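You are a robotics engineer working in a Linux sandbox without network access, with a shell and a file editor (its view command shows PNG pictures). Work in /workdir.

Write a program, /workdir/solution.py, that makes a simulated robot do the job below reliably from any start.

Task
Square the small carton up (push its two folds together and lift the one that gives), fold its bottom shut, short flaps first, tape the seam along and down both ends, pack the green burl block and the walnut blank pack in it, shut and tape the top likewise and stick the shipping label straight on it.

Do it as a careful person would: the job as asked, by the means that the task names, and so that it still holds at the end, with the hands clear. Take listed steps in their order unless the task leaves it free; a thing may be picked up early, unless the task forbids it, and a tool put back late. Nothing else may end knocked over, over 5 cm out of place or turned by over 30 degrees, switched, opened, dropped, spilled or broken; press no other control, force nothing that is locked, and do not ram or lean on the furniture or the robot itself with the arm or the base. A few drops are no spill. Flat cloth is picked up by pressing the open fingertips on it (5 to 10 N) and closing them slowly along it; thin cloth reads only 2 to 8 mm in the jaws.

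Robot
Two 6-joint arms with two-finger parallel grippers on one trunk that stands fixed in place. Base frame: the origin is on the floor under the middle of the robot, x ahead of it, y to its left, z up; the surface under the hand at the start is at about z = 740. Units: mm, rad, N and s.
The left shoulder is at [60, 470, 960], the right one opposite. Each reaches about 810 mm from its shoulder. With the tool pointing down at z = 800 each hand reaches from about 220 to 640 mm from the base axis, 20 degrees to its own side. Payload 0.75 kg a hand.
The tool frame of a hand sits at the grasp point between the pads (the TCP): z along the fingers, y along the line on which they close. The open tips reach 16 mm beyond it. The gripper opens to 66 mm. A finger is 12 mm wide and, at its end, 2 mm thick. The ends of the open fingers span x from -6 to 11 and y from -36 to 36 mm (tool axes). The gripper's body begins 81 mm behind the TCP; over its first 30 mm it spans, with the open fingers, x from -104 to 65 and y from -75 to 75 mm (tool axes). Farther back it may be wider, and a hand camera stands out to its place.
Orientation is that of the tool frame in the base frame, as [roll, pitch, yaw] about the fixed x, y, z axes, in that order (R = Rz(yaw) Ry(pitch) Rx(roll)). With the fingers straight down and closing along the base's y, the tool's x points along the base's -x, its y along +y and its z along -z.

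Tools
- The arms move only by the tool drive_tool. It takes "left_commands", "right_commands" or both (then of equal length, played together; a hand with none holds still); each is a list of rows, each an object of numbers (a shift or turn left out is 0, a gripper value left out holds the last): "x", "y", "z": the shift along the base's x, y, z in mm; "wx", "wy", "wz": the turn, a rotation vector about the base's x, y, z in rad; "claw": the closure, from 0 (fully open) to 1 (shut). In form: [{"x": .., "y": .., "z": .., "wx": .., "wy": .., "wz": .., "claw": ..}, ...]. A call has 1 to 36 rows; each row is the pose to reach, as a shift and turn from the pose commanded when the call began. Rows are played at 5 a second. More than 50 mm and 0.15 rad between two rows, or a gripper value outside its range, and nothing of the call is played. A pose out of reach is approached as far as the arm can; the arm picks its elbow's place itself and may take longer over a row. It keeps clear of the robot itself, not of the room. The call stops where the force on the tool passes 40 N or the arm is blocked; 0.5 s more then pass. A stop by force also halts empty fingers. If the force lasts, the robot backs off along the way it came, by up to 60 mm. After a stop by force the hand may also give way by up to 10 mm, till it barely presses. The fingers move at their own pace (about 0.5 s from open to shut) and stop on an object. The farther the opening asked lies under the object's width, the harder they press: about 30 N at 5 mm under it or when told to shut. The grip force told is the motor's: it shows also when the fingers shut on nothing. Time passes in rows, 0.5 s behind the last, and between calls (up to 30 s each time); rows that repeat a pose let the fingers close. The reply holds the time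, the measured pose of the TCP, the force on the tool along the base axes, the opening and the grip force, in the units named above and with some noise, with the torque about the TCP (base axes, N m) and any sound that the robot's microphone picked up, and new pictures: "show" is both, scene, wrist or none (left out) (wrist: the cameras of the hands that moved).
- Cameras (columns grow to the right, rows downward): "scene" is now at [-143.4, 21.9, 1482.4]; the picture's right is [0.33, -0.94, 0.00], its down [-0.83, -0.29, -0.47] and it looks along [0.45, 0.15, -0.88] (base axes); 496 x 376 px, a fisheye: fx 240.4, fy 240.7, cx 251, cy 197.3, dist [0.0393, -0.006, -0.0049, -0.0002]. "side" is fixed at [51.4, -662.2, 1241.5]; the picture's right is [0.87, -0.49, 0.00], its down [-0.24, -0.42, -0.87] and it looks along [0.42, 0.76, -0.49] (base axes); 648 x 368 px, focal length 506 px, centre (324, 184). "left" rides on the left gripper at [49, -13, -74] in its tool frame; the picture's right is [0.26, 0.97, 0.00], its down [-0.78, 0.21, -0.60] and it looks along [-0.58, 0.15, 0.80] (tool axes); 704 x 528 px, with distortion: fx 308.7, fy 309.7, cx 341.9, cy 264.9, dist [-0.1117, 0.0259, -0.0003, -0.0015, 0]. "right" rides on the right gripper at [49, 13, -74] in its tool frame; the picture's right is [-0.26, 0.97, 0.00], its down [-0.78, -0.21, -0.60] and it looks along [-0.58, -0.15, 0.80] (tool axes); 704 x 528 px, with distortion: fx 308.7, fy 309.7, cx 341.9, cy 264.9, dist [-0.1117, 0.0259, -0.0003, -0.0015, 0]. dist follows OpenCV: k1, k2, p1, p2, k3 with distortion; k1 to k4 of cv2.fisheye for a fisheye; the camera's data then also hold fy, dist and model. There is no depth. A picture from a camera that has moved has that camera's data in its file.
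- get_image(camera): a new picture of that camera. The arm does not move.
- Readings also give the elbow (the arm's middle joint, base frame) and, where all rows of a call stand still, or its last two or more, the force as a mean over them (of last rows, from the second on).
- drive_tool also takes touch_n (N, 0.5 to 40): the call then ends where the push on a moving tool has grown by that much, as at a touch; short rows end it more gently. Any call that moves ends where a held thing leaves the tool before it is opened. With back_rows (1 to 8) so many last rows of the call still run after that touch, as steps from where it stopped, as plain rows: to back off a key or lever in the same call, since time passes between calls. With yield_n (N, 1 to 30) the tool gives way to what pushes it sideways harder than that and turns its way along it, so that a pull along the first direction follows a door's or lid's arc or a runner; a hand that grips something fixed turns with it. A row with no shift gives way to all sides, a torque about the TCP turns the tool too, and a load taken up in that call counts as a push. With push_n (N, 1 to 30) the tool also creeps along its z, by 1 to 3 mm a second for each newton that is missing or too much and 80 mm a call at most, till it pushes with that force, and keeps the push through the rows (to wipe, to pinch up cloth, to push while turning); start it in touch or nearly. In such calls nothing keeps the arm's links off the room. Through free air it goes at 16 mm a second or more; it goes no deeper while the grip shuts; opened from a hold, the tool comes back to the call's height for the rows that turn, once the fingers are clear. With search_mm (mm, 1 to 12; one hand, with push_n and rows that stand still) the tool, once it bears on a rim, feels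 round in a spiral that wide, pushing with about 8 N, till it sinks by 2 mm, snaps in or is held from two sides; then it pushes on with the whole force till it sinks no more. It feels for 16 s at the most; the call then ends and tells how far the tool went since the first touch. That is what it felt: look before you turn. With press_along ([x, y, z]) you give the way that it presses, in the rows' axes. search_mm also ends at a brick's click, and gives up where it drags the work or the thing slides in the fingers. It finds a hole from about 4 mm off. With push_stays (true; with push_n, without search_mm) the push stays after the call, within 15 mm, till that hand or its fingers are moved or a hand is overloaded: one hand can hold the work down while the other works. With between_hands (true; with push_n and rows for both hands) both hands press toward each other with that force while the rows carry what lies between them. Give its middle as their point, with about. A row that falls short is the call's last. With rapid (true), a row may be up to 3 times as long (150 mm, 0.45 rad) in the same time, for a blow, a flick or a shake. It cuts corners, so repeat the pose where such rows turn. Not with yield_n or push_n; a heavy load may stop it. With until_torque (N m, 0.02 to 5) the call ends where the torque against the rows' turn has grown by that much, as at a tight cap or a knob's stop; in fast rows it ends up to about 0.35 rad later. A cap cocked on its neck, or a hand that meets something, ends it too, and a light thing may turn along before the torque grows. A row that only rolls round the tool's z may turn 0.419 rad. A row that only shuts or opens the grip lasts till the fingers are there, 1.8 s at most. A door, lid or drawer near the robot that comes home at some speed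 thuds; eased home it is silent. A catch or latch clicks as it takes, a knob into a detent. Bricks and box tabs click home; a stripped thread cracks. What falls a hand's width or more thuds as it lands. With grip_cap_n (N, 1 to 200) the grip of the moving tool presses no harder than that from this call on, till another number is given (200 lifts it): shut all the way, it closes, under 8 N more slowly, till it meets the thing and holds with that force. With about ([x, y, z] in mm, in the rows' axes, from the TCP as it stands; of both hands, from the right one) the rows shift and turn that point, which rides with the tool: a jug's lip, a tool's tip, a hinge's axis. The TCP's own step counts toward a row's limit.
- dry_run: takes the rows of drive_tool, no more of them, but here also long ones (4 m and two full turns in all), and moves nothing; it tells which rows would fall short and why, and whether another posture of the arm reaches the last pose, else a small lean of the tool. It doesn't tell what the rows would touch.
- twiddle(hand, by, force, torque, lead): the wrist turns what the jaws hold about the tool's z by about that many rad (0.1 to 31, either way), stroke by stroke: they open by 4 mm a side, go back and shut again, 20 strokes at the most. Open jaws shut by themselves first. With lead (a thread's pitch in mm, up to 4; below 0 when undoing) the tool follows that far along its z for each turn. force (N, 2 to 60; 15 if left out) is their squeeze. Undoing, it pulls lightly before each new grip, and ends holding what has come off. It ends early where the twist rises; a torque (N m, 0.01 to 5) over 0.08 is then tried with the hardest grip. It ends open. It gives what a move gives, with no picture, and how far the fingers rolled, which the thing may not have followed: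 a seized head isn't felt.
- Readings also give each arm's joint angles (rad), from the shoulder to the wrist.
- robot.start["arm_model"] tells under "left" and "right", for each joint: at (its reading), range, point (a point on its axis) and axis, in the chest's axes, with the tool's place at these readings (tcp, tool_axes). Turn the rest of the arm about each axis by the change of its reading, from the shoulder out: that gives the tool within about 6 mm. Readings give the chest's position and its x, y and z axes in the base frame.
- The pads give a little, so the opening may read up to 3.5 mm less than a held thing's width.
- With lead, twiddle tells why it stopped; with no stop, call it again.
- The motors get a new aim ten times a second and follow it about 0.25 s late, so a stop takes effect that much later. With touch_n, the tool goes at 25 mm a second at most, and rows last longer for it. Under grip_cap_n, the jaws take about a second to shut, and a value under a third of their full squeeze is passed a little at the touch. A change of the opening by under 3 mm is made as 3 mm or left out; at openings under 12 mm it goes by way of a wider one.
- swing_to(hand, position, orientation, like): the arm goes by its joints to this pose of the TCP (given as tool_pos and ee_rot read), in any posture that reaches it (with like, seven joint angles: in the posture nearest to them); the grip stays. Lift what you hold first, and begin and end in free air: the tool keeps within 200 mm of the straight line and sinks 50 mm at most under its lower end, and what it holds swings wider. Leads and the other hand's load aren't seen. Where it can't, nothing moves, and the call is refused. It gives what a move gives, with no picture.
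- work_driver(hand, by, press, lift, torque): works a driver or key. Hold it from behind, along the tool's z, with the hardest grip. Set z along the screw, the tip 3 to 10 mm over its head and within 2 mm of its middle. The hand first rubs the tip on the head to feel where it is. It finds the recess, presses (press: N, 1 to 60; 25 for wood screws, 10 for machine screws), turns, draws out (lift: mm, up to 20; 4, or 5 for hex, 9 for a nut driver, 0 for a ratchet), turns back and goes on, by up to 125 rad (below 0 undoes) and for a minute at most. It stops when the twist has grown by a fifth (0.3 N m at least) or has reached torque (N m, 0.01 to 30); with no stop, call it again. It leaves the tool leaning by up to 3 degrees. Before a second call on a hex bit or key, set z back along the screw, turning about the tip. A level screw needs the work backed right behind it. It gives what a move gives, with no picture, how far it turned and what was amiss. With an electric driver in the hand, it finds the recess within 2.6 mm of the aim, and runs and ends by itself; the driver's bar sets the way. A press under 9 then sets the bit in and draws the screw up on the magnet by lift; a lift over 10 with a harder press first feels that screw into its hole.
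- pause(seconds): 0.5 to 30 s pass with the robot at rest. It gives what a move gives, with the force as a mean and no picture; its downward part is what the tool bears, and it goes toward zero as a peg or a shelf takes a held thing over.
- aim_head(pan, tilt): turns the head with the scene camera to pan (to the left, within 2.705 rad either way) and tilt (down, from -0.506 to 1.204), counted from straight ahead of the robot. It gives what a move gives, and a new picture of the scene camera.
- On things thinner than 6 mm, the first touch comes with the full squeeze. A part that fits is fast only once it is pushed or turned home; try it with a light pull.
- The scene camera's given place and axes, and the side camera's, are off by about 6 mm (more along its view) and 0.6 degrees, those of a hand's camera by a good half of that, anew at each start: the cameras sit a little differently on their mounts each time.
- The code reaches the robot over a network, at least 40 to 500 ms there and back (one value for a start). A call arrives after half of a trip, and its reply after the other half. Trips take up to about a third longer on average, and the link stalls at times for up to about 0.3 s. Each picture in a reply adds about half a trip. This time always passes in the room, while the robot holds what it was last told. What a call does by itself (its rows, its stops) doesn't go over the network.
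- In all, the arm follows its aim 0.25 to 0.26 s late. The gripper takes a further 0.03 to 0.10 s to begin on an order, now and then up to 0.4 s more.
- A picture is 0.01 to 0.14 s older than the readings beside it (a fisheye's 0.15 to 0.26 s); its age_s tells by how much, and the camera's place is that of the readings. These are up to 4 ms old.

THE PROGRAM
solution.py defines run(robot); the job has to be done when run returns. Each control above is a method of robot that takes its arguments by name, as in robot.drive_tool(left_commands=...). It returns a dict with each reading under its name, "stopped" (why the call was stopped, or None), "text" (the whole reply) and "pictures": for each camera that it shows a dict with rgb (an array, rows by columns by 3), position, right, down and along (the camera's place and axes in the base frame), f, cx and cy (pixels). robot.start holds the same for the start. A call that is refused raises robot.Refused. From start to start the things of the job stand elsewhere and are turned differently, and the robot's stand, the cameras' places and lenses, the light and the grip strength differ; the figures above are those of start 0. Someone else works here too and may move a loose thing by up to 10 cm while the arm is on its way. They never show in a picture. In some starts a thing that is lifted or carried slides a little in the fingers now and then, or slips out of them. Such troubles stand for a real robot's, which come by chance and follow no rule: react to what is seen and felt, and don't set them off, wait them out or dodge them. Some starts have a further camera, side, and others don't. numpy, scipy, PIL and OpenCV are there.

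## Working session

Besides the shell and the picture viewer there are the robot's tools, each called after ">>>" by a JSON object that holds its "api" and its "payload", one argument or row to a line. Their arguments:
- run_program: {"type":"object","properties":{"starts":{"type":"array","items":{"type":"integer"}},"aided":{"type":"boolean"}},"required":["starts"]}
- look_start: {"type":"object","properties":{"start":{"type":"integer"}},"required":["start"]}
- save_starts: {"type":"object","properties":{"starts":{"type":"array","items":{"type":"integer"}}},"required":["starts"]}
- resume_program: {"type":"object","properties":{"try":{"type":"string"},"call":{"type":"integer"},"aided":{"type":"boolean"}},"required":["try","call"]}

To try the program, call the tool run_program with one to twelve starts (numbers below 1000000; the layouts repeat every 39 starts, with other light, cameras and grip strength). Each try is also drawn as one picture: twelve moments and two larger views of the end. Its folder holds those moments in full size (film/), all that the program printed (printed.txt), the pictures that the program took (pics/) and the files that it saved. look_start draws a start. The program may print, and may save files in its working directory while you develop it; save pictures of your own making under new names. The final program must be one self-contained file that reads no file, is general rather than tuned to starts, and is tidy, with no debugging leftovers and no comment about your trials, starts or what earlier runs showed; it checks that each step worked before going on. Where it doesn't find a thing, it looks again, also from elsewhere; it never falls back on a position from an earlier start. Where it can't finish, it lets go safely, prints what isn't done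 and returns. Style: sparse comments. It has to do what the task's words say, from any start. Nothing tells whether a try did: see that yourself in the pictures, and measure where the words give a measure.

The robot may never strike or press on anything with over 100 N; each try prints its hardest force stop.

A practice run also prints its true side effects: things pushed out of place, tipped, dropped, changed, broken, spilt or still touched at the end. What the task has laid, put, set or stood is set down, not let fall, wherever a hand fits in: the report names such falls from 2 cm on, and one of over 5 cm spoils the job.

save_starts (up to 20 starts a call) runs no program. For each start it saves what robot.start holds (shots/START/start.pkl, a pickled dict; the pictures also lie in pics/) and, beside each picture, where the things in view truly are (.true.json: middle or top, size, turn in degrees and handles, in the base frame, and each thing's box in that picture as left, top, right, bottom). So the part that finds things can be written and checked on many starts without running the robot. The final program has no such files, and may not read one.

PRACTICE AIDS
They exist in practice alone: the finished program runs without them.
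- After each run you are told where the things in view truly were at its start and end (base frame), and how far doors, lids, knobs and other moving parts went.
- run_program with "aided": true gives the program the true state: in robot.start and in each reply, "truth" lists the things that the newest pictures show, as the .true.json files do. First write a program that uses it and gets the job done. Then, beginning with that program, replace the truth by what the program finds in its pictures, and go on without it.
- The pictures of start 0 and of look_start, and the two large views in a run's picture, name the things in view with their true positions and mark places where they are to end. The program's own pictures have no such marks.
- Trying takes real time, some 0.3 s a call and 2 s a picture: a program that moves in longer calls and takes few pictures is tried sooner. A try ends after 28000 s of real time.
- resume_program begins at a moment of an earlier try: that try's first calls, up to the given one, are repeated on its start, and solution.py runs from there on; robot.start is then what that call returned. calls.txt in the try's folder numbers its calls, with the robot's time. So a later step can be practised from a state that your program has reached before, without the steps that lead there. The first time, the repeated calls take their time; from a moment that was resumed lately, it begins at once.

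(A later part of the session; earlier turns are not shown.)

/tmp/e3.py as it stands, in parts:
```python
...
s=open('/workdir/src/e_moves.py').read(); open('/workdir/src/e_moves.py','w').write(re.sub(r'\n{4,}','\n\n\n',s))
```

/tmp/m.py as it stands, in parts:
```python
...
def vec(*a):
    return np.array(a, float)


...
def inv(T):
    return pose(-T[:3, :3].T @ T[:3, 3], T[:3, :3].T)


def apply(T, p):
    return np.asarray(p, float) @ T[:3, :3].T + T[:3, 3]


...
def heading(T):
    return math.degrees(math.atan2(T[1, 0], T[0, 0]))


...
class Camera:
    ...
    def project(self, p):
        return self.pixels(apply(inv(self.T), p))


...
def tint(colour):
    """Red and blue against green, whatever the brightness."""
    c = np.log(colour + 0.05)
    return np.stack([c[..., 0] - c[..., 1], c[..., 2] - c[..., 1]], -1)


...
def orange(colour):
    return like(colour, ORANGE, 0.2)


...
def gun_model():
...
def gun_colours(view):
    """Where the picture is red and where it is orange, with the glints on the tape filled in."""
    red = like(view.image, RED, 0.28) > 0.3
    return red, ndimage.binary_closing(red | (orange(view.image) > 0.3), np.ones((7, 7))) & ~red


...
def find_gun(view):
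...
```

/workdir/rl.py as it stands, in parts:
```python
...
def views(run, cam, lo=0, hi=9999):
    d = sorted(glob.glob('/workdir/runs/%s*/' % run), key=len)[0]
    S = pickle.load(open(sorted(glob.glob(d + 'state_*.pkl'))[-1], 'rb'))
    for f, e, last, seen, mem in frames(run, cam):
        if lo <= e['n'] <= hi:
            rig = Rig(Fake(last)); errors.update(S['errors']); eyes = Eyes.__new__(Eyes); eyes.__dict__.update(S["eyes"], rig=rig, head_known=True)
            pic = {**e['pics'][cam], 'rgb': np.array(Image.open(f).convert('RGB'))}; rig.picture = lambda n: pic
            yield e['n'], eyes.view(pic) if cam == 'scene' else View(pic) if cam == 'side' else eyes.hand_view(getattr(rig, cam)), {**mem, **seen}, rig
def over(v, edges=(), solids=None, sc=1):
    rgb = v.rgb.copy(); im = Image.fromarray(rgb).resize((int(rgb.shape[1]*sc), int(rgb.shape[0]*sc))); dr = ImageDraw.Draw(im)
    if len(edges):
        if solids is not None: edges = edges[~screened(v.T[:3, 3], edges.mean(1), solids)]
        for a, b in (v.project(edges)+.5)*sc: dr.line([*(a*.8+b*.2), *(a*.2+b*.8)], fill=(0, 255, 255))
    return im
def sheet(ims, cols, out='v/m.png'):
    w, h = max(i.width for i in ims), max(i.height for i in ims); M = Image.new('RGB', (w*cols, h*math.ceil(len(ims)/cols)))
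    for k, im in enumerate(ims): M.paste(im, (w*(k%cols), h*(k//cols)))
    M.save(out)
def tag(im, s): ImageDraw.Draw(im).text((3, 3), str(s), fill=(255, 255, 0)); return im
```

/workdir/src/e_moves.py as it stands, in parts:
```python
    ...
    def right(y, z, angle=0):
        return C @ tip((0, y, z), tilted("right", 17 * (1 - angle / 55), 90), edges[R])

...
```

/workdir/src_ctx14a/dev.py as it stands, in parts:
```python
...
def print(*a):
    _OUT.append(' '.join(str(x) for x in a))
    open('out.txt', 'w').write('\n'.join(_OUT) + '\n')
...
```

View /workdir/runs/092_start19/film.png

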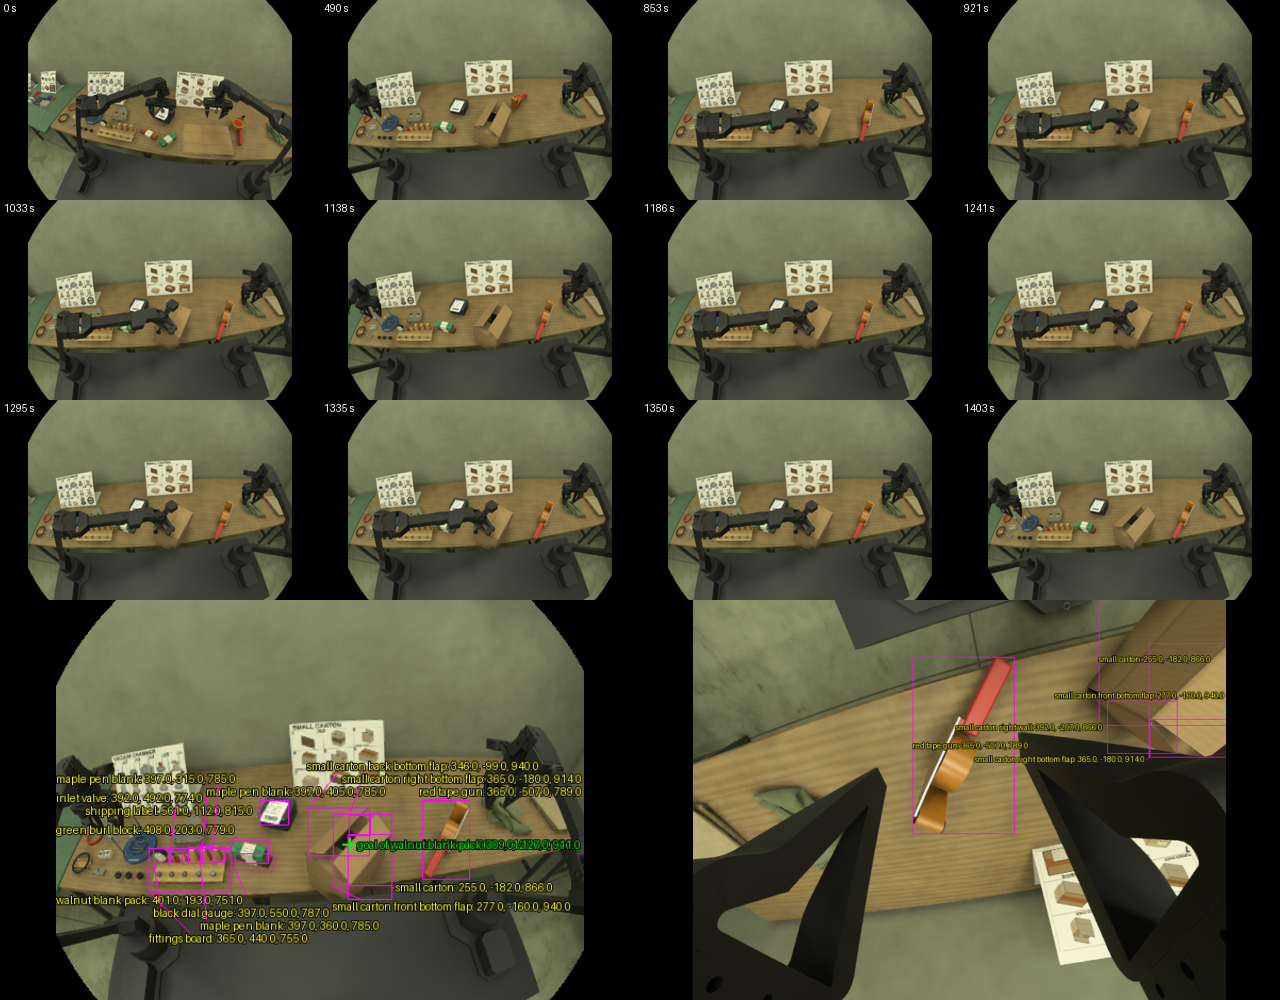

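```bash
cd /workdir && grep -n "STOPPED" runs/092_start13/out.txt | head -5; grep -n "STOPPED" runs/092_start17/out.txt | head -5; cat rl.py; cat plib.py | head -40
```

```text
37:  [109] STOPPED stopped in row 6 (right hand): the held thing left the tool; the comma
231:  [434] STOPPED stopped in row 4 (right hand): the held thing left the tool; the comma
243:  [461] STOPPED stopped in row 6 (right hand): the force on the tool passed its limit 
249:  [471] STOPPED stopped in row 6 (right hand): the force on the tool passed its limit 
255:  [481] STOPPED stopped in row 6 (right hand): the force on the tool passed its limit 
190:  [352] STOPPED stopped in row 1 (right hand): the held thing left the tool; the comma
196:  [364] STOPPED stopped in row 6 (right hand): the force on the tool passed its limit 
201:  [371] STOPPED stopped in row 6 (right hand): the force on the tool passed its limit 
208:  [382] STOPPED stopped in row 6 (right hand): the force on the tool passed its limit 
213:  [389] STOPPED stopped in row 5 (right hand): the force on the tool passed its limit 
"""Replay a run's pictures with its calibration: views(run, cam) yields (call, view, truth, rig)."""
from plib import *
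def views(run, cam, lo=0, hi=9999):
    d = sorted(glob.glob('/workdir/runs/%s*/' % run), key=len)[0]
    S = pickle.load(open(sorted(glob.glob(d + 'state_*.pkl'))[-1], 'rb'))
    for f, e, last, seen, mem in frames(run, cam):
        if lo <= e['n'] <= hi:
            rig = Rig(Fake(last)); errors.update(S['errors']); eyes = Eyes.__new__(Eyes); eyes.__dict__.update(S["eyes"], rig=rig, head_known=True)
            pic = {**e['pics'][cam], 'rgb': np.array(Image.open(f).convert('RGB'))}; rig.picture = lambda n: pic
            yield e['n'], eyes.view(pic) if cam == 'scene' else View(pic) if cam == 'side' else eyes.hand_view(getattr(rig, cam)), {**mem, **seen}, rig
def over(v, edges=(), solids=None, sc=1):
    rgb = v.rgb.copy(); im = Image.fromarray(rgb).resize((int(rgb.shape[1]*sc), int(rgb.shape[0]*sc))); dr = ImageDraw.Draw(im)
    if len(edges):
        if solids is not None: edges = edges[~screened(v.T[:3, 3], edges.mean(1), solids)]
        for a, b in (v.project(edges)+.5)*sc: dr.line([*(a*.8+b*.2), *(a*.2+b*.8)], fill=(0, 255, 255))
    return im
def sheet(ims, cols, out='v/m.png'):
    w, h = max(i.width for i in ims), max(i.height for i in ims); M = Image.new('RGB', (w*cols, h*math.ceil(len(ims)/cols)))
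    for k, im in enumerate(ims): M.paste(im, (w*(k%cols), h*(k//cols)))
    M.save(out)
def tag(im, s): ImageDraw.Draw(im).text((3, 3), str(s), fill=(255, 255, 0)); return im
from lib import *
import time
for f in ('b_robot','c_carton','d1_fit','d2_eyes','e_moves'): exec(open('/workdir/src/%s.py'%f).read())
class Fake:
    def __init__(s,st): s.start=st
def shot(s):
    st=pickle.load(open(f'shots/{s}/start.pkl','rb')); return Eyes(Rig(Fake(st))),st['pictures']['scene'],{t['name']:t for t in json.load(open(f'shots/{s}/pics/000_scene.true.json'))['things']}
def draw(view,edges,p,half=60,sc=5,solids=None):
    u,v=view.project(np.array(p,float)).astype(int); rgb=view.rgb.copy(); rgb[view.hidden>0]//=2; rgb[view.hidden>0,2]+=60
    im=Image.fromarray(rgb).crop((u-half,v-half,u+half,v+half)).resize((int(2*half*sc),)*2,Image.BICUBIC); d=ImageDraw.Draw(im)
    if solids is not None: edges=edges[~screened(view.T[:3,3],edges.mean(1),solids)]
    for a,b in (view.project(edges)-(u-half,v-half)+.5)*sc: d.line([*(a*.8+b*.2),*(a*.2+b*.8)],fill=(0,255,255))
    return im

NAMES = ['front', 'left', 'back', 'right']
def truth_carton(seen, mem):
    get = lambda n, d=0: mem['small carton ' + n]['now'] if 'small carton ' + n in mem else d
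    ang = next((seen['small carton %s wall' % n]['now'] if n != 'back' else 180 - seen['small carton back wall']['now'] for n in NAMES[1:] if 'small carton %s wall' % n in seen), get('left wall', 90))
    up, lo = [get(n + ' top flap') for n in NAMES], [get(n + ' bottom flap') for n in NAMES]
    names = ['small carton'] + ['small carton %s wall' % n for n in NAMES[1:]] + ['small carton %s %s flap' % (n, e) for e in ('top', 'bottom') for n in NAMES]
    pairs = [(P[0][:3, 3], seen[n]['centre']) for n, P in zip(names, panels(ang, up, lo)) if n in seen]
    if len(pairs) < 4: return None
    A, B = (np.array(a, float) for a in zip(*pairs))
    Rm = Rotation.align_vectors(B - B.mean(0), A - A.mean(0))[0].as_matrix()
    F = pose(B.mean(0) - Rm @ A.mean(0), Rm)
    if F[2, 1] > 0.99:
        C = F @ pose((-75 * math.cos(math.radians(ang)) * -1, 0, 0), LYING.T)
        return Carton('lying', (*C[:2, 3], heading(C), ang, 0, *up))
    if F[2, 2] < -0.99:
        C = F @ pose(R=rot(Y, 180)); return Carton('on flaps', (*F[:2, 3], heading(C), 180 - ang, F[2, 3] - 866.5, lo[0], lo[3], lo[2], lo[1]))
    if F[2, 2] > 0.99: return Carton('on bottom', (*F[:2, 3], heading(F), ang, F[2, 3] - 794.1, *up))
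def frames(run, cam='scene'):
    run = sorted(glob.glob('/workdir/runs/%s*/' % run), key=len)[0]
    log = pickle.load(open(run + 'log.pkl', 'rb')); files = sorted(glob.glob(run + 'pics/*_%s.png' % cam), key=lambda f: int(f.split('/')[-1].split('_')[0]))
    ents = []; last = None; mem = {}
    for e in log:
        r = e['reply']
        if 'left_tool_pos' in r: last = r
        seen = {t['name']: t for t in r.get('truth', [])}; mem = {**mem, **seen}
        if cam in e['pics']: ents.append((e, last, seen, mem))
```

```bash
cd /workdir && cat > q68.py <<'E'
from rl import *
import sys,plib
plib.I=lambda a:a; plib.note=lambda *a:None
ims=[]
for a in sys.argv[1:]:
    run,lo,hi=a.split(':')
    S=[(k,v) for k,v,tr,rig in views(run,'scene',int(lo),int(hi))]
    for k,v,tr,rig in views(run,'right',int(lo),int(hi)):
        pre=[s for s in S if s[0]<k]
        if not pre: continue
        A=find_gun(pre[-1][1])
        e=gun_model()[0](A)[0]
        ims.append(tag(over(v,e,sc=1.5),'%s %d'%(run,k)))
        t=tr.get('red tape gun')
        print(run,k,np.round(apply(A,29*Z)),round(heading(A)),t and (t['centre'],t['yaw']),'tool in gun',np.round((inv(A)@rig.right.read)[:3,3]), np.round((inv(A)@rig.right.read)[:3,[0,2]].T,2).tolist())
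sheet(ims,3)
E
python3 q68.py 092_start13:452:472 092_start17:356:372 092_start0:176:188
```

```text
092_start13 457 [ 353. -556.  789.] 1 ([358.0, -563.0, 785.0], 6.0) tool in gun [ -71. -110.   27.] [[-0.65, -0.76, 0.0], [-0.76, 0.65, -0.01]]
092_start13 467 [ 349. -558.  789.] 0 ([352.0, -565.0, 784.0], 6.0) tool in gun [ -71. -111.   27.] [[-0.64, -0.77, 0.0], [-0.77, 0.64, -0.01]]
092_start17 363 [ 569. -507.  789.] -138 ([570.0, -507.0, 789.0], -139.0) tool in gun [ -76. -105.   29.] [[-0.64, -0.77, 0.0], [-0.77, 0.64, -0.0]]
092_start17 370 [ 581. -506.  789.] -138 ([581.0, -506.0, 789.0], -139.0) tool in gun [ -75. -106.   28.] [[-0.64, -0.77, 0.0], [-0.77, 0.64, -0.01]]
092_start0 180 [ 593. -608.  789.] 157 ([592.0, -609.0, 789.0], 156.0) tool in gun [ -76. -105.   30.] [[0.64, 0.76, 0.02], [-0.76, 0.64, 0.01]]
092_start0 187 [ 582. -606.  789.] 153 ([583.0, -606.0, 789.0], 152.0) tool in gun [ -77. -106.   30.] [[-0.64, -0.77, -0.01], [-0.77, 0.64, -0.0]]
```

View /workdir/v/m.png

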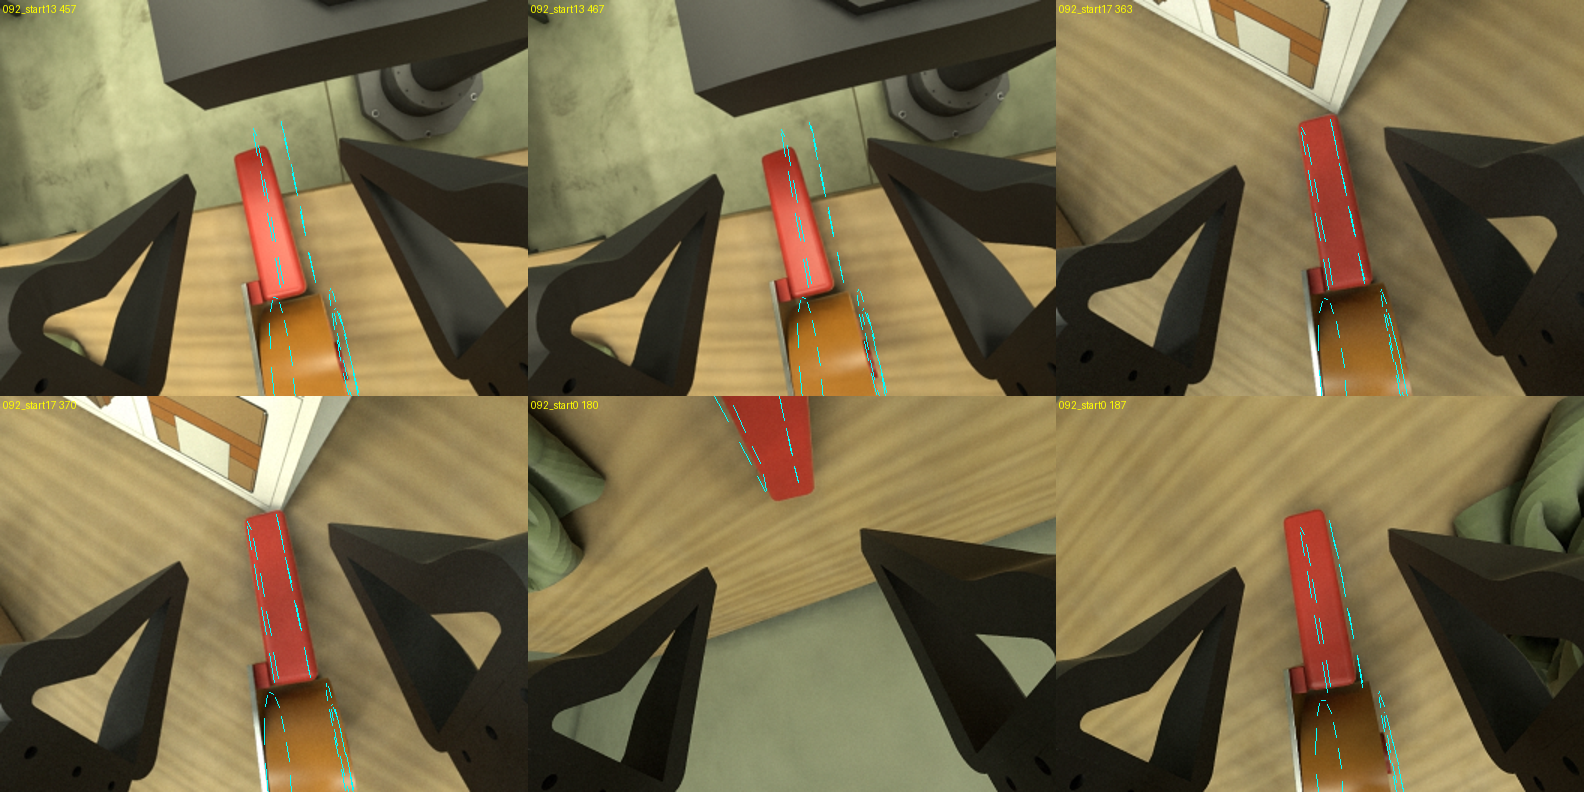

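```bash
cd /workdir && ls runs/092_start6/pics | grep scene.png | tail -42 | head -8 | tr '\n' ' '; ls runs/092_start6/film; grep -n "LANDED" -A12 runs/092_start6/out.txt | cut -c1-150;  grep -n "DROP 2" -A22 runs/092_start21/out.txt | cut -c1-150; grep -n "== 10" -A40 runs/092_start10/out.txt | grep -v slack | cut -c1-190
```

```text
238_scene.png 239_scene.png 244_scene.png 252_scene.png 254_scene.png 255_scene.png 256_scene.png 259_scene.png 00_0s.png
01_152s.png
02_432s.png
03_500s.png
04_549s.png
05_578s.png
06_620s.png
07_642s.png
08_670s.png
09_684s.png
10_703s.png
11_731s.png
64:  LANDED [172 t432] -
65-   gun [-142 -109 -75 -78 -56] 24 0.08 [831 -599] 139
66-  the tape gun not seen at once
67-   gun [-135 -114 -65 -74 -58] 23 0.10 [866 -587] 149
68-   gun [-146 -110 -76 -81 -58] 26 0.06 [830 -596] 139
69-   gun [-138 -108 -62 -71 -54] 26 0.07 [828 -603] 139
70-  FAILED: the tape gun can't be seen
71-   gun [-140 -108 -62 -69 -53] 25 0.11 [852 -601] 140
72-  the tape gun not seen at once
73-   gun [-142 -106 -70 -74 -56] 23 0.12 [833 -601] 139
74-   gun [-154 -116 -67 -86 -68] 22 0.08 [837 -520] 148
75-   gun [-143 -106 -74 -77 -60] 23 0.06 [822 -599] 140
76-  FAILED: the tape gun can't be seen
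68:  DROP 2 [533 -377 1111]
69-  [176] heard: thud
70-  LANDED [177 t378] [599 -271 769] y155 t0
71-   gun [3 -81 -43 -37 -32] 50 0.57 [606 -274] 156
72-  the tape gun not seen at once
73-   gun [26 -84 -31 -38 -45] 54 0.63 [606 -277] 155
74-   gun [-34 2 -46 -33 -2] 51 0.17 [530 -214] 119
75-   gun [14 2 -40 -30 -5] 52 0.56 [604 -274] 156
76-  FAILED: the tape gun can't be seen
77-   gun [-40 -112 -46 -21 -66] 43 0.35 [570 -270] -14
78-  the tape gun not seen at once
79-   gun [-34 -116 -36 -24 -58] 43 0.25 [485 -294] -25
80-   gun [-56 -107 -42 -16 -66] 45 0.39 [580 -270] -18
81-   gun [-36 -104 -46 -20 -65] 44 0.31 [566 -285] -22
82-  FAILED: the tape gun can't be seen
83-   gun [-40 -107 -50 -24 -64] 42 0.32 [571 -284] -22
84-  the tape gun not seen at once
85-   gun [-32 -118 -34 -30 -57] 42 0.30 [488 -297] -21
86-   gun [-56 -108 -39 -12 -58] 46 0.39 [575 -269] -18
87-   gun [-40 -107 -43 -22 -59] 43 0.33 [573 -273] -14
88-[203 t425] see flaps [337 -114 -33 89 0 51 87 52 88] 0.80 true ?
89-[204 t425] see flaps [337 -114 -33 89 0 51 87 51 87] 0.80 true ?
90-     slack -6.0+1.7 F [0 0 17] -6.0+3.8 F [2 1 15]
231:== 10 stick the label on: call 432 t=931
232-[433 t931] see ottom [369 -75 -36 88 1 90 91 90 90] 0.76 true ?
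233-[436 t941] at label | L e[-11 -25 39] F[-10 6 23] g41 | R e[-1 2 3] F[1 0 2] g66 [546 31 815] y-62 t0
234-[437 t943] pinched | L e[-10 -23 28] F[-5 0 20] g0 | R e[-1 2 3] F[2 1 2] g66 [546 31 815] y-62 t0
235-[438 t946] lifted | L e[-1 2 -17] F[0 0 -2] g0 | R e[-1 2 3] F[2 0 1] g66 [546 31 815] y-62 t0
236-[441 t952] over | L e[0 -2 -12] F[1 -4 0] g0 | R e[-1 2 3] F[2 0 1] g66 [546 31 815] y-62 t0
237-[442 t956] laid | L e[0 0 -3] F[0 1 2] g0 | R e[-1 2 3] F[0 0 0] g66 [546 31 815] y-62 t0
241-[447 t964] pinned | L e[0 0 -3] F[0 0 1] g0 | R e[-2 0 0] F[-4 -7 18] g43 [546 31 815] y-62 t0
242-[450 t969] let go | L e[0 -2 -6] F[1 -2 -2] g14 | R e[-2 0 0] F[-3 -6 20] g43 [546 31 815] y-62 t0
249-[463 t993] see ottom [433 -64 -42 89 2 90 91 90 90] 0.71 true ?
250-  the label on the carton not seen at once
251-  FAILED: the label on the carton can't be seen
252-[474 t1009] see ottom [433 -64 -42 89 2 89 91 89 90] 0.73 true ?
255-[482 t1027] see ottom [375 -80 -36 89 0 90 90 90 90] 0.73 true ?
256-[486 t1038] at label | L e[-12 -26 38] F[-12 8 23] g40 | R e[-2 1 2] F[1 0 1] g14 [546 31 815] y-62 t0
257-[487 t1040] pinched | L e[-11 -24 29] F[-4 -2 20] g0 | R e[-2 1 2] F[2 -1 2] g14 [546 31 815] y-62 t0
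258-[488 t1043] lifted | L e[-2 2 -17] F[0 1 -1] g0 | R e[-2 1 2] F[2 0 2] g14 [546 31 815] y-62 t0
259-[491 t1049] over | L e[-1 -1 -11] F[1 -4 0] g0 | R e[-2 1 2] F[1 1 2] g14 [546 31 815] y-62 t0
260-[492 t1053] laid | L e[-1 -1 -2] F[0 -1 0] g0 | R e[-2 1 2] F[1 1 1] g14 [546 31 815] y-62 t0
264-[497 t1061] pinned | L e[-2 -1 -2] F[-1 -1 1] g0 | R e[-1 -1 0] F[-3 -5 17] g43 [546 31 815] y-62 t0
265-[500 t1066] let go | L e[0 -1 -6] F[2 -2 -1] g14 | R e[-1 0 0] F[-3 -5 18] g43 [546 31 815] y-62 t0
```

View /workdir/runs/092_start6/film.png

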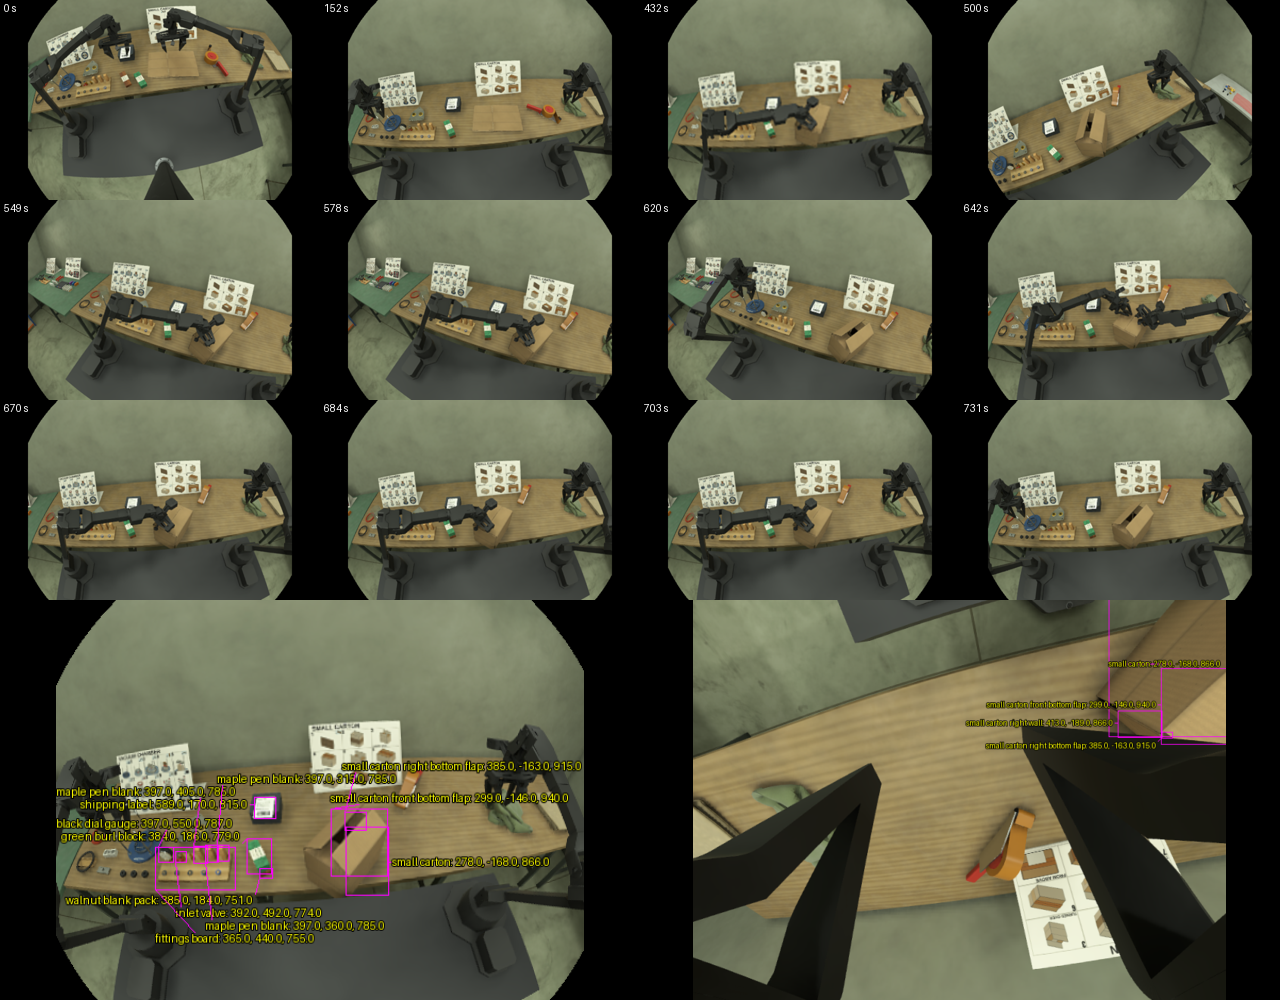

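```bash
cd /workdir && cat q49.py | head -20; for r in 083 085 087 088 089 092; do for d in runs/${r}_start*; do n=$(grep -c "lost what it held" $d/out.txt); k=$(grep -c "hover" $d/out.txt); echo -n "${d#runs/}:$n/$k "; done; echo; done; cat mock.py | head -70; cat mockall.sh mf.sh
```

```text
import pickle,glob,numpy as np
f=lambda a:str(np.round(a).astype(int).tolist()).replace(',','')
for d in sorted(glob.glob('runs/*/log.pkl')):
    try: L=pickle.load(open(d,'rb'))
    except Exception: continue
    prev=None
    for i,e in enumerate(L):
        r=e.get('reply',{})
        s=r.get('stopped') or ''
        if 'left the tool' in s:
            side='right' if 'right hand' in s else 'left'
            before=next((x['reply'] for x in L[i-1::-1] if 'left_tool_pos' in x['reply']),None)
            if before is None or before[side+'_grasp_force']<5 and r[side+'_finger_gap']>5: continue
            if r[side+'_finger_gap']>3: continue
            def g(rr,n): 
                t=next((t for t in rr.get('truth',[]) if t['name']==n),None)
                return '-' if t is None else '%s y%d t%d'%(f(t['centre']),t['yaw'],t['tilt'])
            ns=['red tape gun'] if side=='right' else ['green burl block','walnut blank pack']
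            print(d.split('/')[1],e.get('n'),side,'t%.0f'%r['time_s'],'g%.0f'%before[side+'_finger_gap'],f(r[side+'_tool_pos']),*(g(before,n)+' -> '+g(r,n) for n in ns),[v for k,v in r.items() if 'heard' in k])
083_start1:0/2 083_start12:0/1 083_start14:0/1 083_start20:0/5 083_start22:0/1 083_start27:0/0 083_start29:0/1 083_start32:0/1 083_start9:0/0 
085_start32:0/0 
087_start32:0/0 
088_start12:0/2 088_start14:0/2 088_start20:0/6 088_start22:1/3 088_start23:0/2 088_start27:1/1 088_start29:0/3 088_start32:1/0 088_start35:3/2 088_start9:0/2 
089_start11:0/0 089_start16:0/1 089_start18:0/1 089_start2:1/0 089_start25:0/1 089_start30:0/1 089_start5:0/1 089_start7:0/0 
092_start0:0/0 092_start1:0/0 092_start10:0/2 092_start13:1/2 092_start15:0/2 092_start17:1/3 092_start19:0/0 092_start21:0/2 092_start4:0/0 092_start6:0/0 092_start7:0/0 092_start8:1/2 
import sys,pickle,subprocess,traceback
src=subprocess.getoutput("cat src/a_core.py src/b_robot.py src/c_carton.py src/d1_fit.py src/d2_eyes.py src/e_moves.py src/f_job.py | grep -Ev '^\\s*(note|state|[a-z]?snap)\\('")
open('/tmp/m.py','w').write(src); exec(compile(src,'/tmp/m.py','exec'))
np.set_printoptions(precision=1,suppress=True,linewidth=200)
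LAY=pickle.load(open('layouts.pkl','rb')); W={}; rng=np.random.default_rng(int(sys.argv[1]))
class Bot:
    class Refused(Exception): pass
    def __init__(s,st): s.start=st
    def __getattr__(s,n): return lambda **a: {'pictures':{'scene':None,'left':None,'right':None}}
_init=Arm.__init__; _read,_q=Arm.raw,Arm.q
def init(a,rig,side): a.rig,a.side=rig,side; a._q=_q.fget(a); a.goal=_read.fget(a); a._g=66; _init(a,rig,side)
Arm.__init__=init; Arm.read=property(lambda a:a.goal); Arm.q=property(lambda a:a._q); Arm.force=property(lambda a:-getattr(a,'effort',NO_FORCE)); Arm.opening=property(lambda a:a._g)
def where(): return '/'.join(f.name for f in traceback.extract_stack() if f.filename=='/tmp/m.py' and f.name not in('attempt','go','drive','commands','run','seat','<dictcomp>'))
_commands=Arm.commands
def commands(a,steps):
    out=_commands(a,steps); a._way=[]
    for T,_ in steps: a._q=nearest(a.side,T,a._q); a._way.append(a._q)
    return out
Arm.commands=commands
def low(k,v):
    k=k+' '+where()
    k=k.replace('tip_over/','').replace('fetch/','').replace('square_up/','')
    if v<W['low'].get(k,1e9): W['low'][k]=v
def play(rig,cmds,gaps,**o):
    n=len(next(iter(cmds.values()))); W['t']+=n/5+0.8; job=W['job']
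    ways={a:a._way if a in cmds else [a._q]*n for a in (rig.left,rig.right)}
    for i in range(n):
        (p,r),(c,s)=(a.balls(w[i]) for a,w in ways.items())
        d=(np.linalg.norm(p[:,None]-c,axis=2)-r[:,None]-s).min()
        if d<(-16 if 'fold_long' in where() or 'straddle' in where() else -3): low('arms',d)
        for a,(p,r) in zip(ways,((p,r),(c,s))):
            if a not in cmds: continue
            if margin(ways[a][i])<0.03: low('margin '+a.side,100*margin(ways[a][i]))
            boxes={'feeder':job.feeder[0],'tongue':job.feeder[1],'platform':(pose((-32,0,783)),vec(210,605,50))} if hasattr(job,'feeder') else {}
            if 'label' in where(): boxes.pop('tongue')
            if not any(k in where() for k in('take_block','put','draw_block')): boxes.update({n[:5]:block_box(n,A) for n,A in W['blocks'].items()})
            for k,b in boxes.items():
                d=(outside(p,*b)-r).min()
                if d<3: low(k+' '+a.side,d)
    for a,g in gaps.items():
        if g is not None: a._g=g or (2 if 'flap' in where() or 'label' in where() else 22)
    if 'touch_n' in o:
        for a in cmds: a.goal=shifted(a.goal,-14*Z)
        return 'as much as was asked'
    return ''
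Rig.play=play
def swing(rig,a,T,like=None): a.lost=False
Rig.swing=swing
Eyes.head_known=True; Eyes.view=lambda e,p:None; Eyes.calibrate_head=lambda e,p:True; Eyes.__init__=lambda e,rig:setattr(e,'rig',rig); Eyes.hand_view=lambda e,a:None; Eyes.calibrate_arm=lambda e,s,v,m:len(v)<4 and low('views '+s,len(v))
def jitter(T,mm=6,deg=2.5): return placed(*(T[:2,3]+rng.normal(0,mm,2)),T[2,3],heading(T)+rng.normal(0,deg))
find_table_edge=lambda v:{200:230,250:264,300:312}[W['edge']]; find_label=lambda v:W['label']; find_gun=lambda v:W['gun']; find_flat=lambda v:W['flat']
def find_block(v,n,floor,*a): A=W['blocks'].get(n); return A if A is not None and abs(A[2,3]-floor)<5 else None
def find_carton(v,box,**k):
    if 'see_tube' in where(): return Carton.at('lying',W['flat'],angle=W.get('angle',2)),0.8
    if box.stance=='lying' and box.angle<9: return box,0.8
    return Carton.at(box.stance,jitter(box.base,3,1.2),box.flaps,box.angle if box.angle<60 else 90),0.8 if box.stance!='lying' or not 'tip_over' in where() else 0.6
def wrap(name,after):
    f=globals()[name]
    def g(*a,**k): r=f(*a,**k); after(*a,**k); return r
    globals()[name]=g
wrap('drag',lambda rig,C,D,p,b,o=0:W.update(flat=jitter(shifted(D,10*Y),4,1.5))); wrap('turn_gun',lambda rig,way:W.update(gun=jitter(W['goal'],3,2)))
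wrap('crack_open',lambda *a:W.update(angle=18,flat=shifted(W['flat'],14*Y))); wrap('overbend',lambda *a:W.update(angle=90,flat=shifted(W['flat'],18*Y)))
_fetch=Job.fetch
def fetch(j,n): _fetch(j,n); W['blocks'].pop(n); W['held']=n
Job.fetch=fetch
def put(rig,path):
    if 'clear_blocks' in where(): W['pl']=1; (n,A),=W['blocks'].items(); W['blocks'][W['held']]=shifted(A,BLOCKS[n][0][2]*Z)
wrap('put_block',put)
_sv=Job.shove
def sv(j,B): low('shove%s'%B[:2,3],0); _sv(j,B)
#!/bin/bash
cd /workdir; (python3 mock.py ${1:-1} $(seq 0 19) > /tmp/m1.txt 2>&1 & python3 mock.py ${1:-1} $(seq 20 38) > /tmp/m2.txt 2>&1; wait); cat /tmp/m1.txt /tmp/m2.txt
#!/bin/bash
# mf.sh pattern: mock findings that match
python3 - "$1" <<'P'
import re,sys
for l in open('/tmp/all.txt'):
    n,_,r=l.partition(' '); h=[x.strip() for x in r.split(';') if re.search(sys.argv[1],x)]
    if h: print(n,'; '.join(h)[:260])
P
```

```bash
cd /workdir && python3 q49.py | cut -c1-200 | tail -32; sed -n 70,100p mock.py
```

```text
071_start32 134 right t325 g22 [461 -533 855] [456 -569 769] y-126 t0 -> [454 -556 769] y-125 t0 []
073_start12 100 right t226 g22 [462 -616 1104] [481 -623 885] y-113 t57 -> - ['thud']
079_start3 272 right t579 g26 [286 -155 1077] [277 -174 1007] y-134 t49 -> [285 -309 873] y-159 t102 []
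088_start22 219 right t480 g22 [460 -578 1127] [212 -187 1125] y122 t92 -> - ['thud']
088_start27 143 right t315 g22 [452 -606 1102] [461 -630 953] y-107 t88 -> [695 -646 769] y134 t0 ['thud']
088_start32 153 right t352 g22 [447 -583 1102] [464 -587 886] y-124 t58 -> [542 -628 789] y155 t90 ['thud']
088_start35 181 right t414 g22 [454 -564 845] [460 -601 769] y-111 t0 -> [460 -596 769] y-111 t0 []
088_start35 362 right t828 g22 [532 -348 1074] [462 -620 1056] y-154 t88 -> - ['thud']
088_start35 404 right t913 g22 [477 -582 909] [484 -598 769] y-127 t0 -> [485 -550 769] y-140 t0 []
089_start2 141 right t314 g22 [475 -575 880] [476 -602 769] y-125 t0 -> [475 -584 769] y-134 t0 []
092_start13 434 right t922 g22 [424 -586 1001] [437 -588 1064] y65 t97 -> [401 -713 770] y167 t176 ['thud']
092_start17 352 right t849 g0 [435 -559 967] [463 -562 851] y-140 t57 -> [570 -507 789] y-139 t90 []
092_start8 173 right t420 g22 [426 -580 975] [439 -586 887] y-127 t58 -> [428 -413 769] y-154 t0 []
def sv(j,B): low('shove%s'%B[:2,3],0); _sv(j,B)
Job.shove=sv
_do=Job.draw_out
def do(j,n): W['dn']=n; _do(j,n)
Job.draw_out=do
wrap('draw_block',lambda rig,p,d:(W['blocks'].update({W['dn']:shifted(W['blocks'][W['dn']],d)}),low('drew',np.linalg.norm(d))))
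press_roller=lambda rig,way,f:-16*way*-1
class V:
    hidden=np.zeros((2,2)); image=np.ones((2,2,3))
    def project(s,p): return p
    def sample(s,m,p): return (p[...,0]>W['edge']).astype(float)
_parking=parking; parking=lambda v,A,C:_parking(V(),A,C)
exec(open('mock_extra.py').read())
_shut=Job.shut
def shut(j,B): j.spots=getattr(j,'spots',[])+[np.round([*B[:2,3],heading(B)])]; _shut(j,B)
Job.shut=shut
for s in map(int,sys.argv[2:] or range(39)):
    W.clear(); W.update(LAY[s],low={},t=0); W['blocks']=dict(W['blocks']); job=W['job']=Job(Bot(W['start'])); out=[]
    for name,step in job.steps():
        try: step()
        except Failed as e:
            out.append('FAIL %s in %s'%(e,'/'.join(f.name for f in traceback.extract_tb(e.__traceback__)[1:-1]))); break
    if hasattr(job,'spots'): print(s,'spots',*job.spots)
    print(s,'P'*bool(W.get('pl')),*out,*('%s %.0f;'%(k.replace('seal/',''),v) for k,v in W['low'].items()))
```

```bash
cd /workdir && cat > q69.py <<'E'
from rl import *
import sys,plib
plib.I=lambda a:np.round(a); plib.note=print
ims=[]
for a in sys.argv[1:]:
    run,lo,hi,x,y=a.split(':')
    for k,v,tr,rig in views(run,'scene',int(lo),int(hi)):
        A=find_gun(v); red,org=gun_colours(v)
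        u,w=v.project(vec(int(x),int(y),790)).astype(int)
        m=v.rgb//3; m[red]=(255,0,0); m[org]=(255,160,0); m[v.hidden>0]=(0,0,120)
        e=gun_model()[0](A)[0] if A is not None else ()
        for im in (over(v,e,sc=4),Image.fromarray(m).resize((m.shape[1]*4,m.shape[0]*4),0)):
            ims.append(tag(im.crop((4*u-180,4*w-160,4*u+180,4*w+160)),'%s %d'%(run,k)))
sheet(ims,4)
E
python3 q69.py 092_start6:172:175:700:-480 092_start21:177:180:600:-270; cat src/d1_fit.py | sed -n 1,75p
```

```text
   gun [-142. -109.  -75.  -78.  -56.] 24.0 0.08 [ 831. -599.] 139
   gun [-135. -114.  -65.  -74.  -58.] 23.0 0.10 [ 866. -587.] 149
   gun [  3. -81. -43. -37. -32.] 50.0 0.57 [ 606. -274.] 156
   gun [ 26. -84. -31. -38. -45.] 54.0 0.63 [ 606. -277.] 155


STEP = 0.5
CORNERS = np.array([(a, b, c) for a in (-1, 1) for b in (-1, 1) for c in (-1, 1)], float)


def pieces(a, b, n):
    p = np.linspace(a, b, n + 1)
    return np.stack([p[:-1], p[1:]], 1)


def outline(points, counts):
    """Short pieces along a closed polygon; a side with a count of 0 is left out."""
    return np.vstack([pieces(a, b, n) for a, b, n in zip(points, np.roll(points, -1, 0), counts) if n])


def rectangle(T, hx, hy, counts, z=0.0):
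    return outline(apply(T, [(-hx, -hy, z), (hx, -hy, z), (hx, hy, z), (-hx, hy, z)]), counts)


def circle(T, centre, r, n):
    a = np.linspace(0, 2 * math.pi, n, endpoint=False)
    return outline(apply(T, np.column_stack([np.cos(a), np.sin(a), 0 * a]) * r * (1 + 3.3 / n ** 2) + centre), [1] * n)


def screened(eye, points, solids):
    """Which points lie behind one of the boxes, each a pose and half sizes."""
    out = np.zeros(len(points), bool)
    for T, half in solids:
        o, p = apply(inv(T), eye), apply(inv(T), points)
        d = p - o + 1e-9
        a, b = (-half - o) / d, (half - o) / d
        enter, leave = np.minimum(a, b).max(1), np.maximum(a, b).min(1)
        out |= (enter < leave) & (enter < 1 - 4 / np.linalg.norm(d, axis=1))
    return out


class View(Camera):
    """A picture in which models are fitted by their edges."""

    def __init__(self, picture, mount=np.eye(4)):
        super().__init__(picture)
        self.T = self.T @ mount
        self.image = self.rgb.astype(np.float32) / 160
        self.hidden = np.zeros(self.rgb.shape[:2], np.float32)

    def balance(self, shade):
        """Measure the colours against the table's. Red that has burnt out is judged by green and blue."""
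        self.image /= shade
        red, green, blue = self.image.transpose(2, 0, 1)
        red[:] = np.maximum(red, (self.rgb[..., 0] > 246) * green * np.sqrt(green / (blue + 1e-3)))

    def sample(self, image, px, border=0):
        flat = px.reshape(len(px), -1, 2).astype(np.float32)
        out = cv2.remap(image, flat, None, cv2.INTER_LINEAR, borderMode=cv2.BORDER_CONSTANT, borderValue=(border,) * 3)
        return out.reshape(px.shape[:-1] + image.shape[2:])

    def shows(self, points, test):
        """The share of these points, as far as they are in sight, whose colour passes the test."""
        px = self.project(np.reshape(points, (1, -1, 3)))
        seen = self.sample(self.hidden, px, 1) < 0.5
        return np.sum(seen * (test(self.sample(self.image, px)) > 0.3)) / max(seen.sum(), seen.size / 3)

    def responses(self, ends, reach, gate):
        """For each piece, how much of an edge the picture shows at offsets across it (0 to 1), and where it is hidden."""
        along = ends[:, 1] - ends[:, 0]
        normal = along[:, ::-1] * (1, -1) / (np.linalg.norm(along, axis=1, keepdims=True) + 1e-9)
        offsets = np.arange(-reach - 2, reach + 2 + STEP, STEP)
        px = ends[:, :1, None] + np.linspace(0.06, 0.94, 8)[:, None, None] * along[:, None, None] + offsets[:, None] * normal[:, None, None]
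        colour = self.sample(self.image, px).mean(1)
        a, b = colour[:, 2:-6], colour[:, 6:-2]
        rise = np.linalg.norm(b - a, axis=2) + 1e-3
        d = np.log((b + 0.05) / (a + 0.05))
        contrast = np.sqrt(d.mean(2) ** 2 + 9 * d.var(2)) * gate(colour[:, :-8], colour[:, 8:]) / 0.045
        contrast = ndimage.maximum_filter1d(contrast, 3, axis=1) ** 2
```

View /workdir/v/m.png

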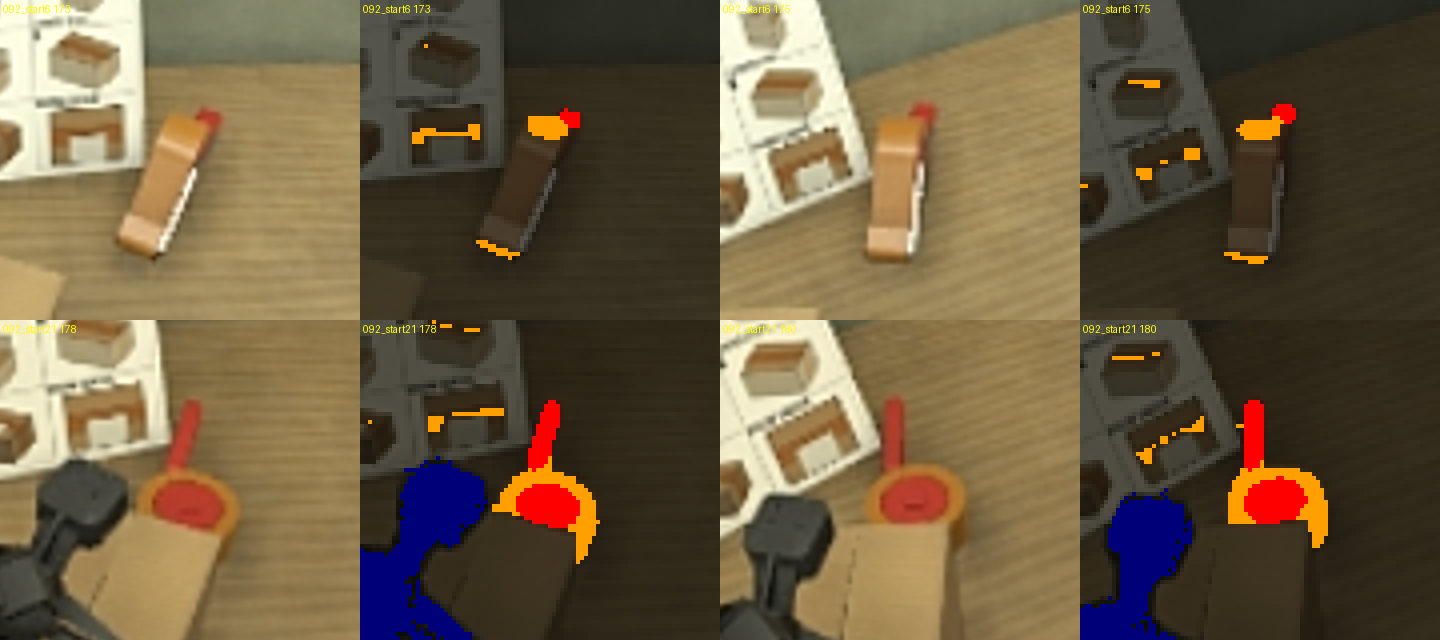

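```bash
cd /workdir && grep -n "tape seam" -B3 runs/092_start17/out.txt | cut -c1-140 | head -12; grep -n "def like" -A6 src/*.py; grep -n "def tint" -A4 src/*.py; cat > q70.py <<'E'
from rl import *
import sys
ims=[]
for a in sys.argv[1:]:
    run,k,x,y,z=a.split(':')
    for k,v,tr,rig in views(run,'scene',int(k),int(k)+1):
        u,w=v.project(vec(int(x),int(y),int(z))).astype(int); t=tint(v.image)
        m=np.clip(np.dstack([t[...,0]*800,orange(v.image)*255,0*t[...,0]]),0,255).astype(np.uint8)
        for im in (over(v,sc=3),Image.fromarray(m).resize((m.shape[1]*3,m.shape[0]*3),0)):
            ims.append(tag(im.crop((3*u-180,3*w-190,3*u+180,3*w+190)),'%s %d'%(run,k)))
        break
sheet(ims,4)
E
cat src/c_carton.py
```

```text
136-  [273] heard: snap
137-  rips [2, 3, 1]
138-[282 t694] see flaps [354 -120 -26 90 1 90 90 88 90] 0.69 true flaps [356 -122 -26 91 -1 90 94 90 94]
139:  tape seam 0.71 near 1.00
140-  FAILED: the tape doesn't cover the seam and both ends
141-   gun [336 138 0 70 202] 87 0.81 [450 -569] -125
142-[290 t708] see flaps [354 -120 -26 90 0 83 90 80 90] 0.69 true flaps [355 -122 -26 91 -2 90 94 90 94]
143:  tape seam 0.71 near 1.00
--
213-  [389] STOPPED stopped in row 5 (right hand): the force on the tool passed its limit 
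214-  retry: stopped in row 5 (right hand): the force on the tool passed its limit at 40 N (the readings are from after the stop); the comma
215-[393 t966] see flaps [354 -122 -26 90 0 83 90 77 90] 0.72 true flaps [355 -123 -26 91 -2 90 93 90 92]
src/d1_fit.py:154:def like(colour, wanted, width):
src/d1_fit.py-155-    return np.exp(-0.5 * ((tint(colour) - wanted) ** 2).sum(-1) / width ** 2)
src/d1_fit.py:148:def tint(colour):
src/d1_fit.py-149-    """Red and blue against green, whatever the brightness."""
src/d1_fit.py-150-    c = np.log(colour + 0.05)
src/d1_fit.py-151-    return np.stack([c[..., 0] - c[..., 1], c[..., 2] - c[..., 1]], -1)
src/d1_fit.py-152-


TABLE = 740.0
LONG, SHORT, DEEP, FLAP, CARD = 220.0, 150.0, 101.0, 76.0, 3.6
LYING = np.array([[0, 0, 1], [1, 0, 0], [0, 1, 0.0]])


def panels(angle=90.0, upper=(0, 0, 0, 0), lower=(0, 0, 0, 0)):
    """Pose and half sizes of the walls, the upper and the lower flaps, each four in the order -y, +x, +y, -x.

    The carton's frame has x along the seam and z along the tube; a panel's z points outward."""
    a = math.radians(angle)
    d = vec(-math.cos(a), math.sin(a), 0) * SHORT / 2
    corners = [-X * LONG / 2 - d, X * LONG / 2 - d, X * LONG / 2 + d, -X * LONG / 2 + d]
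    walls, flaps = [], {1: [], -1: []}
    for i in range(4):
        p, q = corners[i], corners[(i + 1) % 4]
        along, half = unit(q - p), np.linalg.norm(q - p) / 2
        out, reach = np.cross(along, Z), DEEP / 2 - CARD * (i % 2)
        walls.append((pose((p + q) / 2 + out * CARD / 2, np.column_stack([along, Z, out])), vec(half, reach, CARD / 2)))
        for s, bends in ((1, upper), (-1, lower)):
            b = math.radians(bends[i])
            up, face = s * Z * math.cos(b) - out * math.sin(b), out * math.cos(b) + s * Z * math.sin(b)
            middle = (p + q) / 2 + s * Z * reach + up * FLAP / 2 + face * CARD / 2
            flaps[s].append((pose(middle, np.column_stack([np.cross(up, face), up, face])), vec(half - 3, FLAP / 2, CARD / 2)))
    return walls + flaps[1] + flaps[-1]


class Carton:
    """It lies on a long wall, stands on its open flaps, or stands on its shut bottom.

    The state holds x, y, yaw, the walls' angle, a rise and the four upper flaps' angles."""

    def __init__(self, stance, state):
        self.stance, self.state = stance, np.array(state, float)
        x, y, self.yaw, self.angle, rise = self.state[:5]
        self.flaps = self.state[5:]
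        self.base = placed(x, y, TABLE + rise, self.yaw)
        a = math.radians(self.angle)
        self.frame = self.base @ {"lying": pose((0, -SHORT / 2 * math.cos(a), CARD + SHORT / 2 * math.sin(a)), LYING),
                                  "on flaps": pose((FLAP + DEEP / 2) * Z), "on bottom": pose((CARD + DEEP / 2) * Z)}[stance]
        self.rim = shifted(self.frame, DEEP / 2 * Z)
        self.lower = np.full(4, 90.0 if stance == "on bottom" else 0.0)
        self.panels = [(self.frame @ T, half) for T, half in panels(self.angle, self.flaps, self.lower)]

    @staticmethod
    def at(stance, T, flaps=(0, 0, 0, 0), angle=90):
        return Carton(stance, (*T[:2, 3], heading(T), angle, 0, *flaps))

    def bounds(self):
        p = apply(inv(self.base), np.vstack([apply(T, CORNERS * half) for T, half in self.panels]))
        return self.base @ pose((p.max(0) + p.min(0)) / 2), (p.max(0) - p.min(0)) / 2

    def edges(self):
        edges, weights = [], []
        for i, (T, (hx, hy, _)) in enumerate(self.panels[:8 if self.stance == "on bottom" else 12]):
            n, wall = 4 if i % 2 else 6, i < 4
            edges.append(rectangle(T, hx + CARD / 2 * wall, hy + CARD / 2 * wall, (n, 3, n, 0) if wall else (0, 2, n, 2)))
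            if wall:
                weights += [abs(self.lower[i]) > 15] * n + [1] * 3 + [abs(self.flaps[i]) > 15] * n
            else:
                weights += [0.6] * 2 + [1] * n + [0.6] * 2
        return np.vstack(edges), np.array(weights, float), [(T, vec(hx - 2, hy - 2 + 2 * (i < 4), 0.4)) for i, (T, (hx, hy, _)) in enumerate(self.panels)]
```

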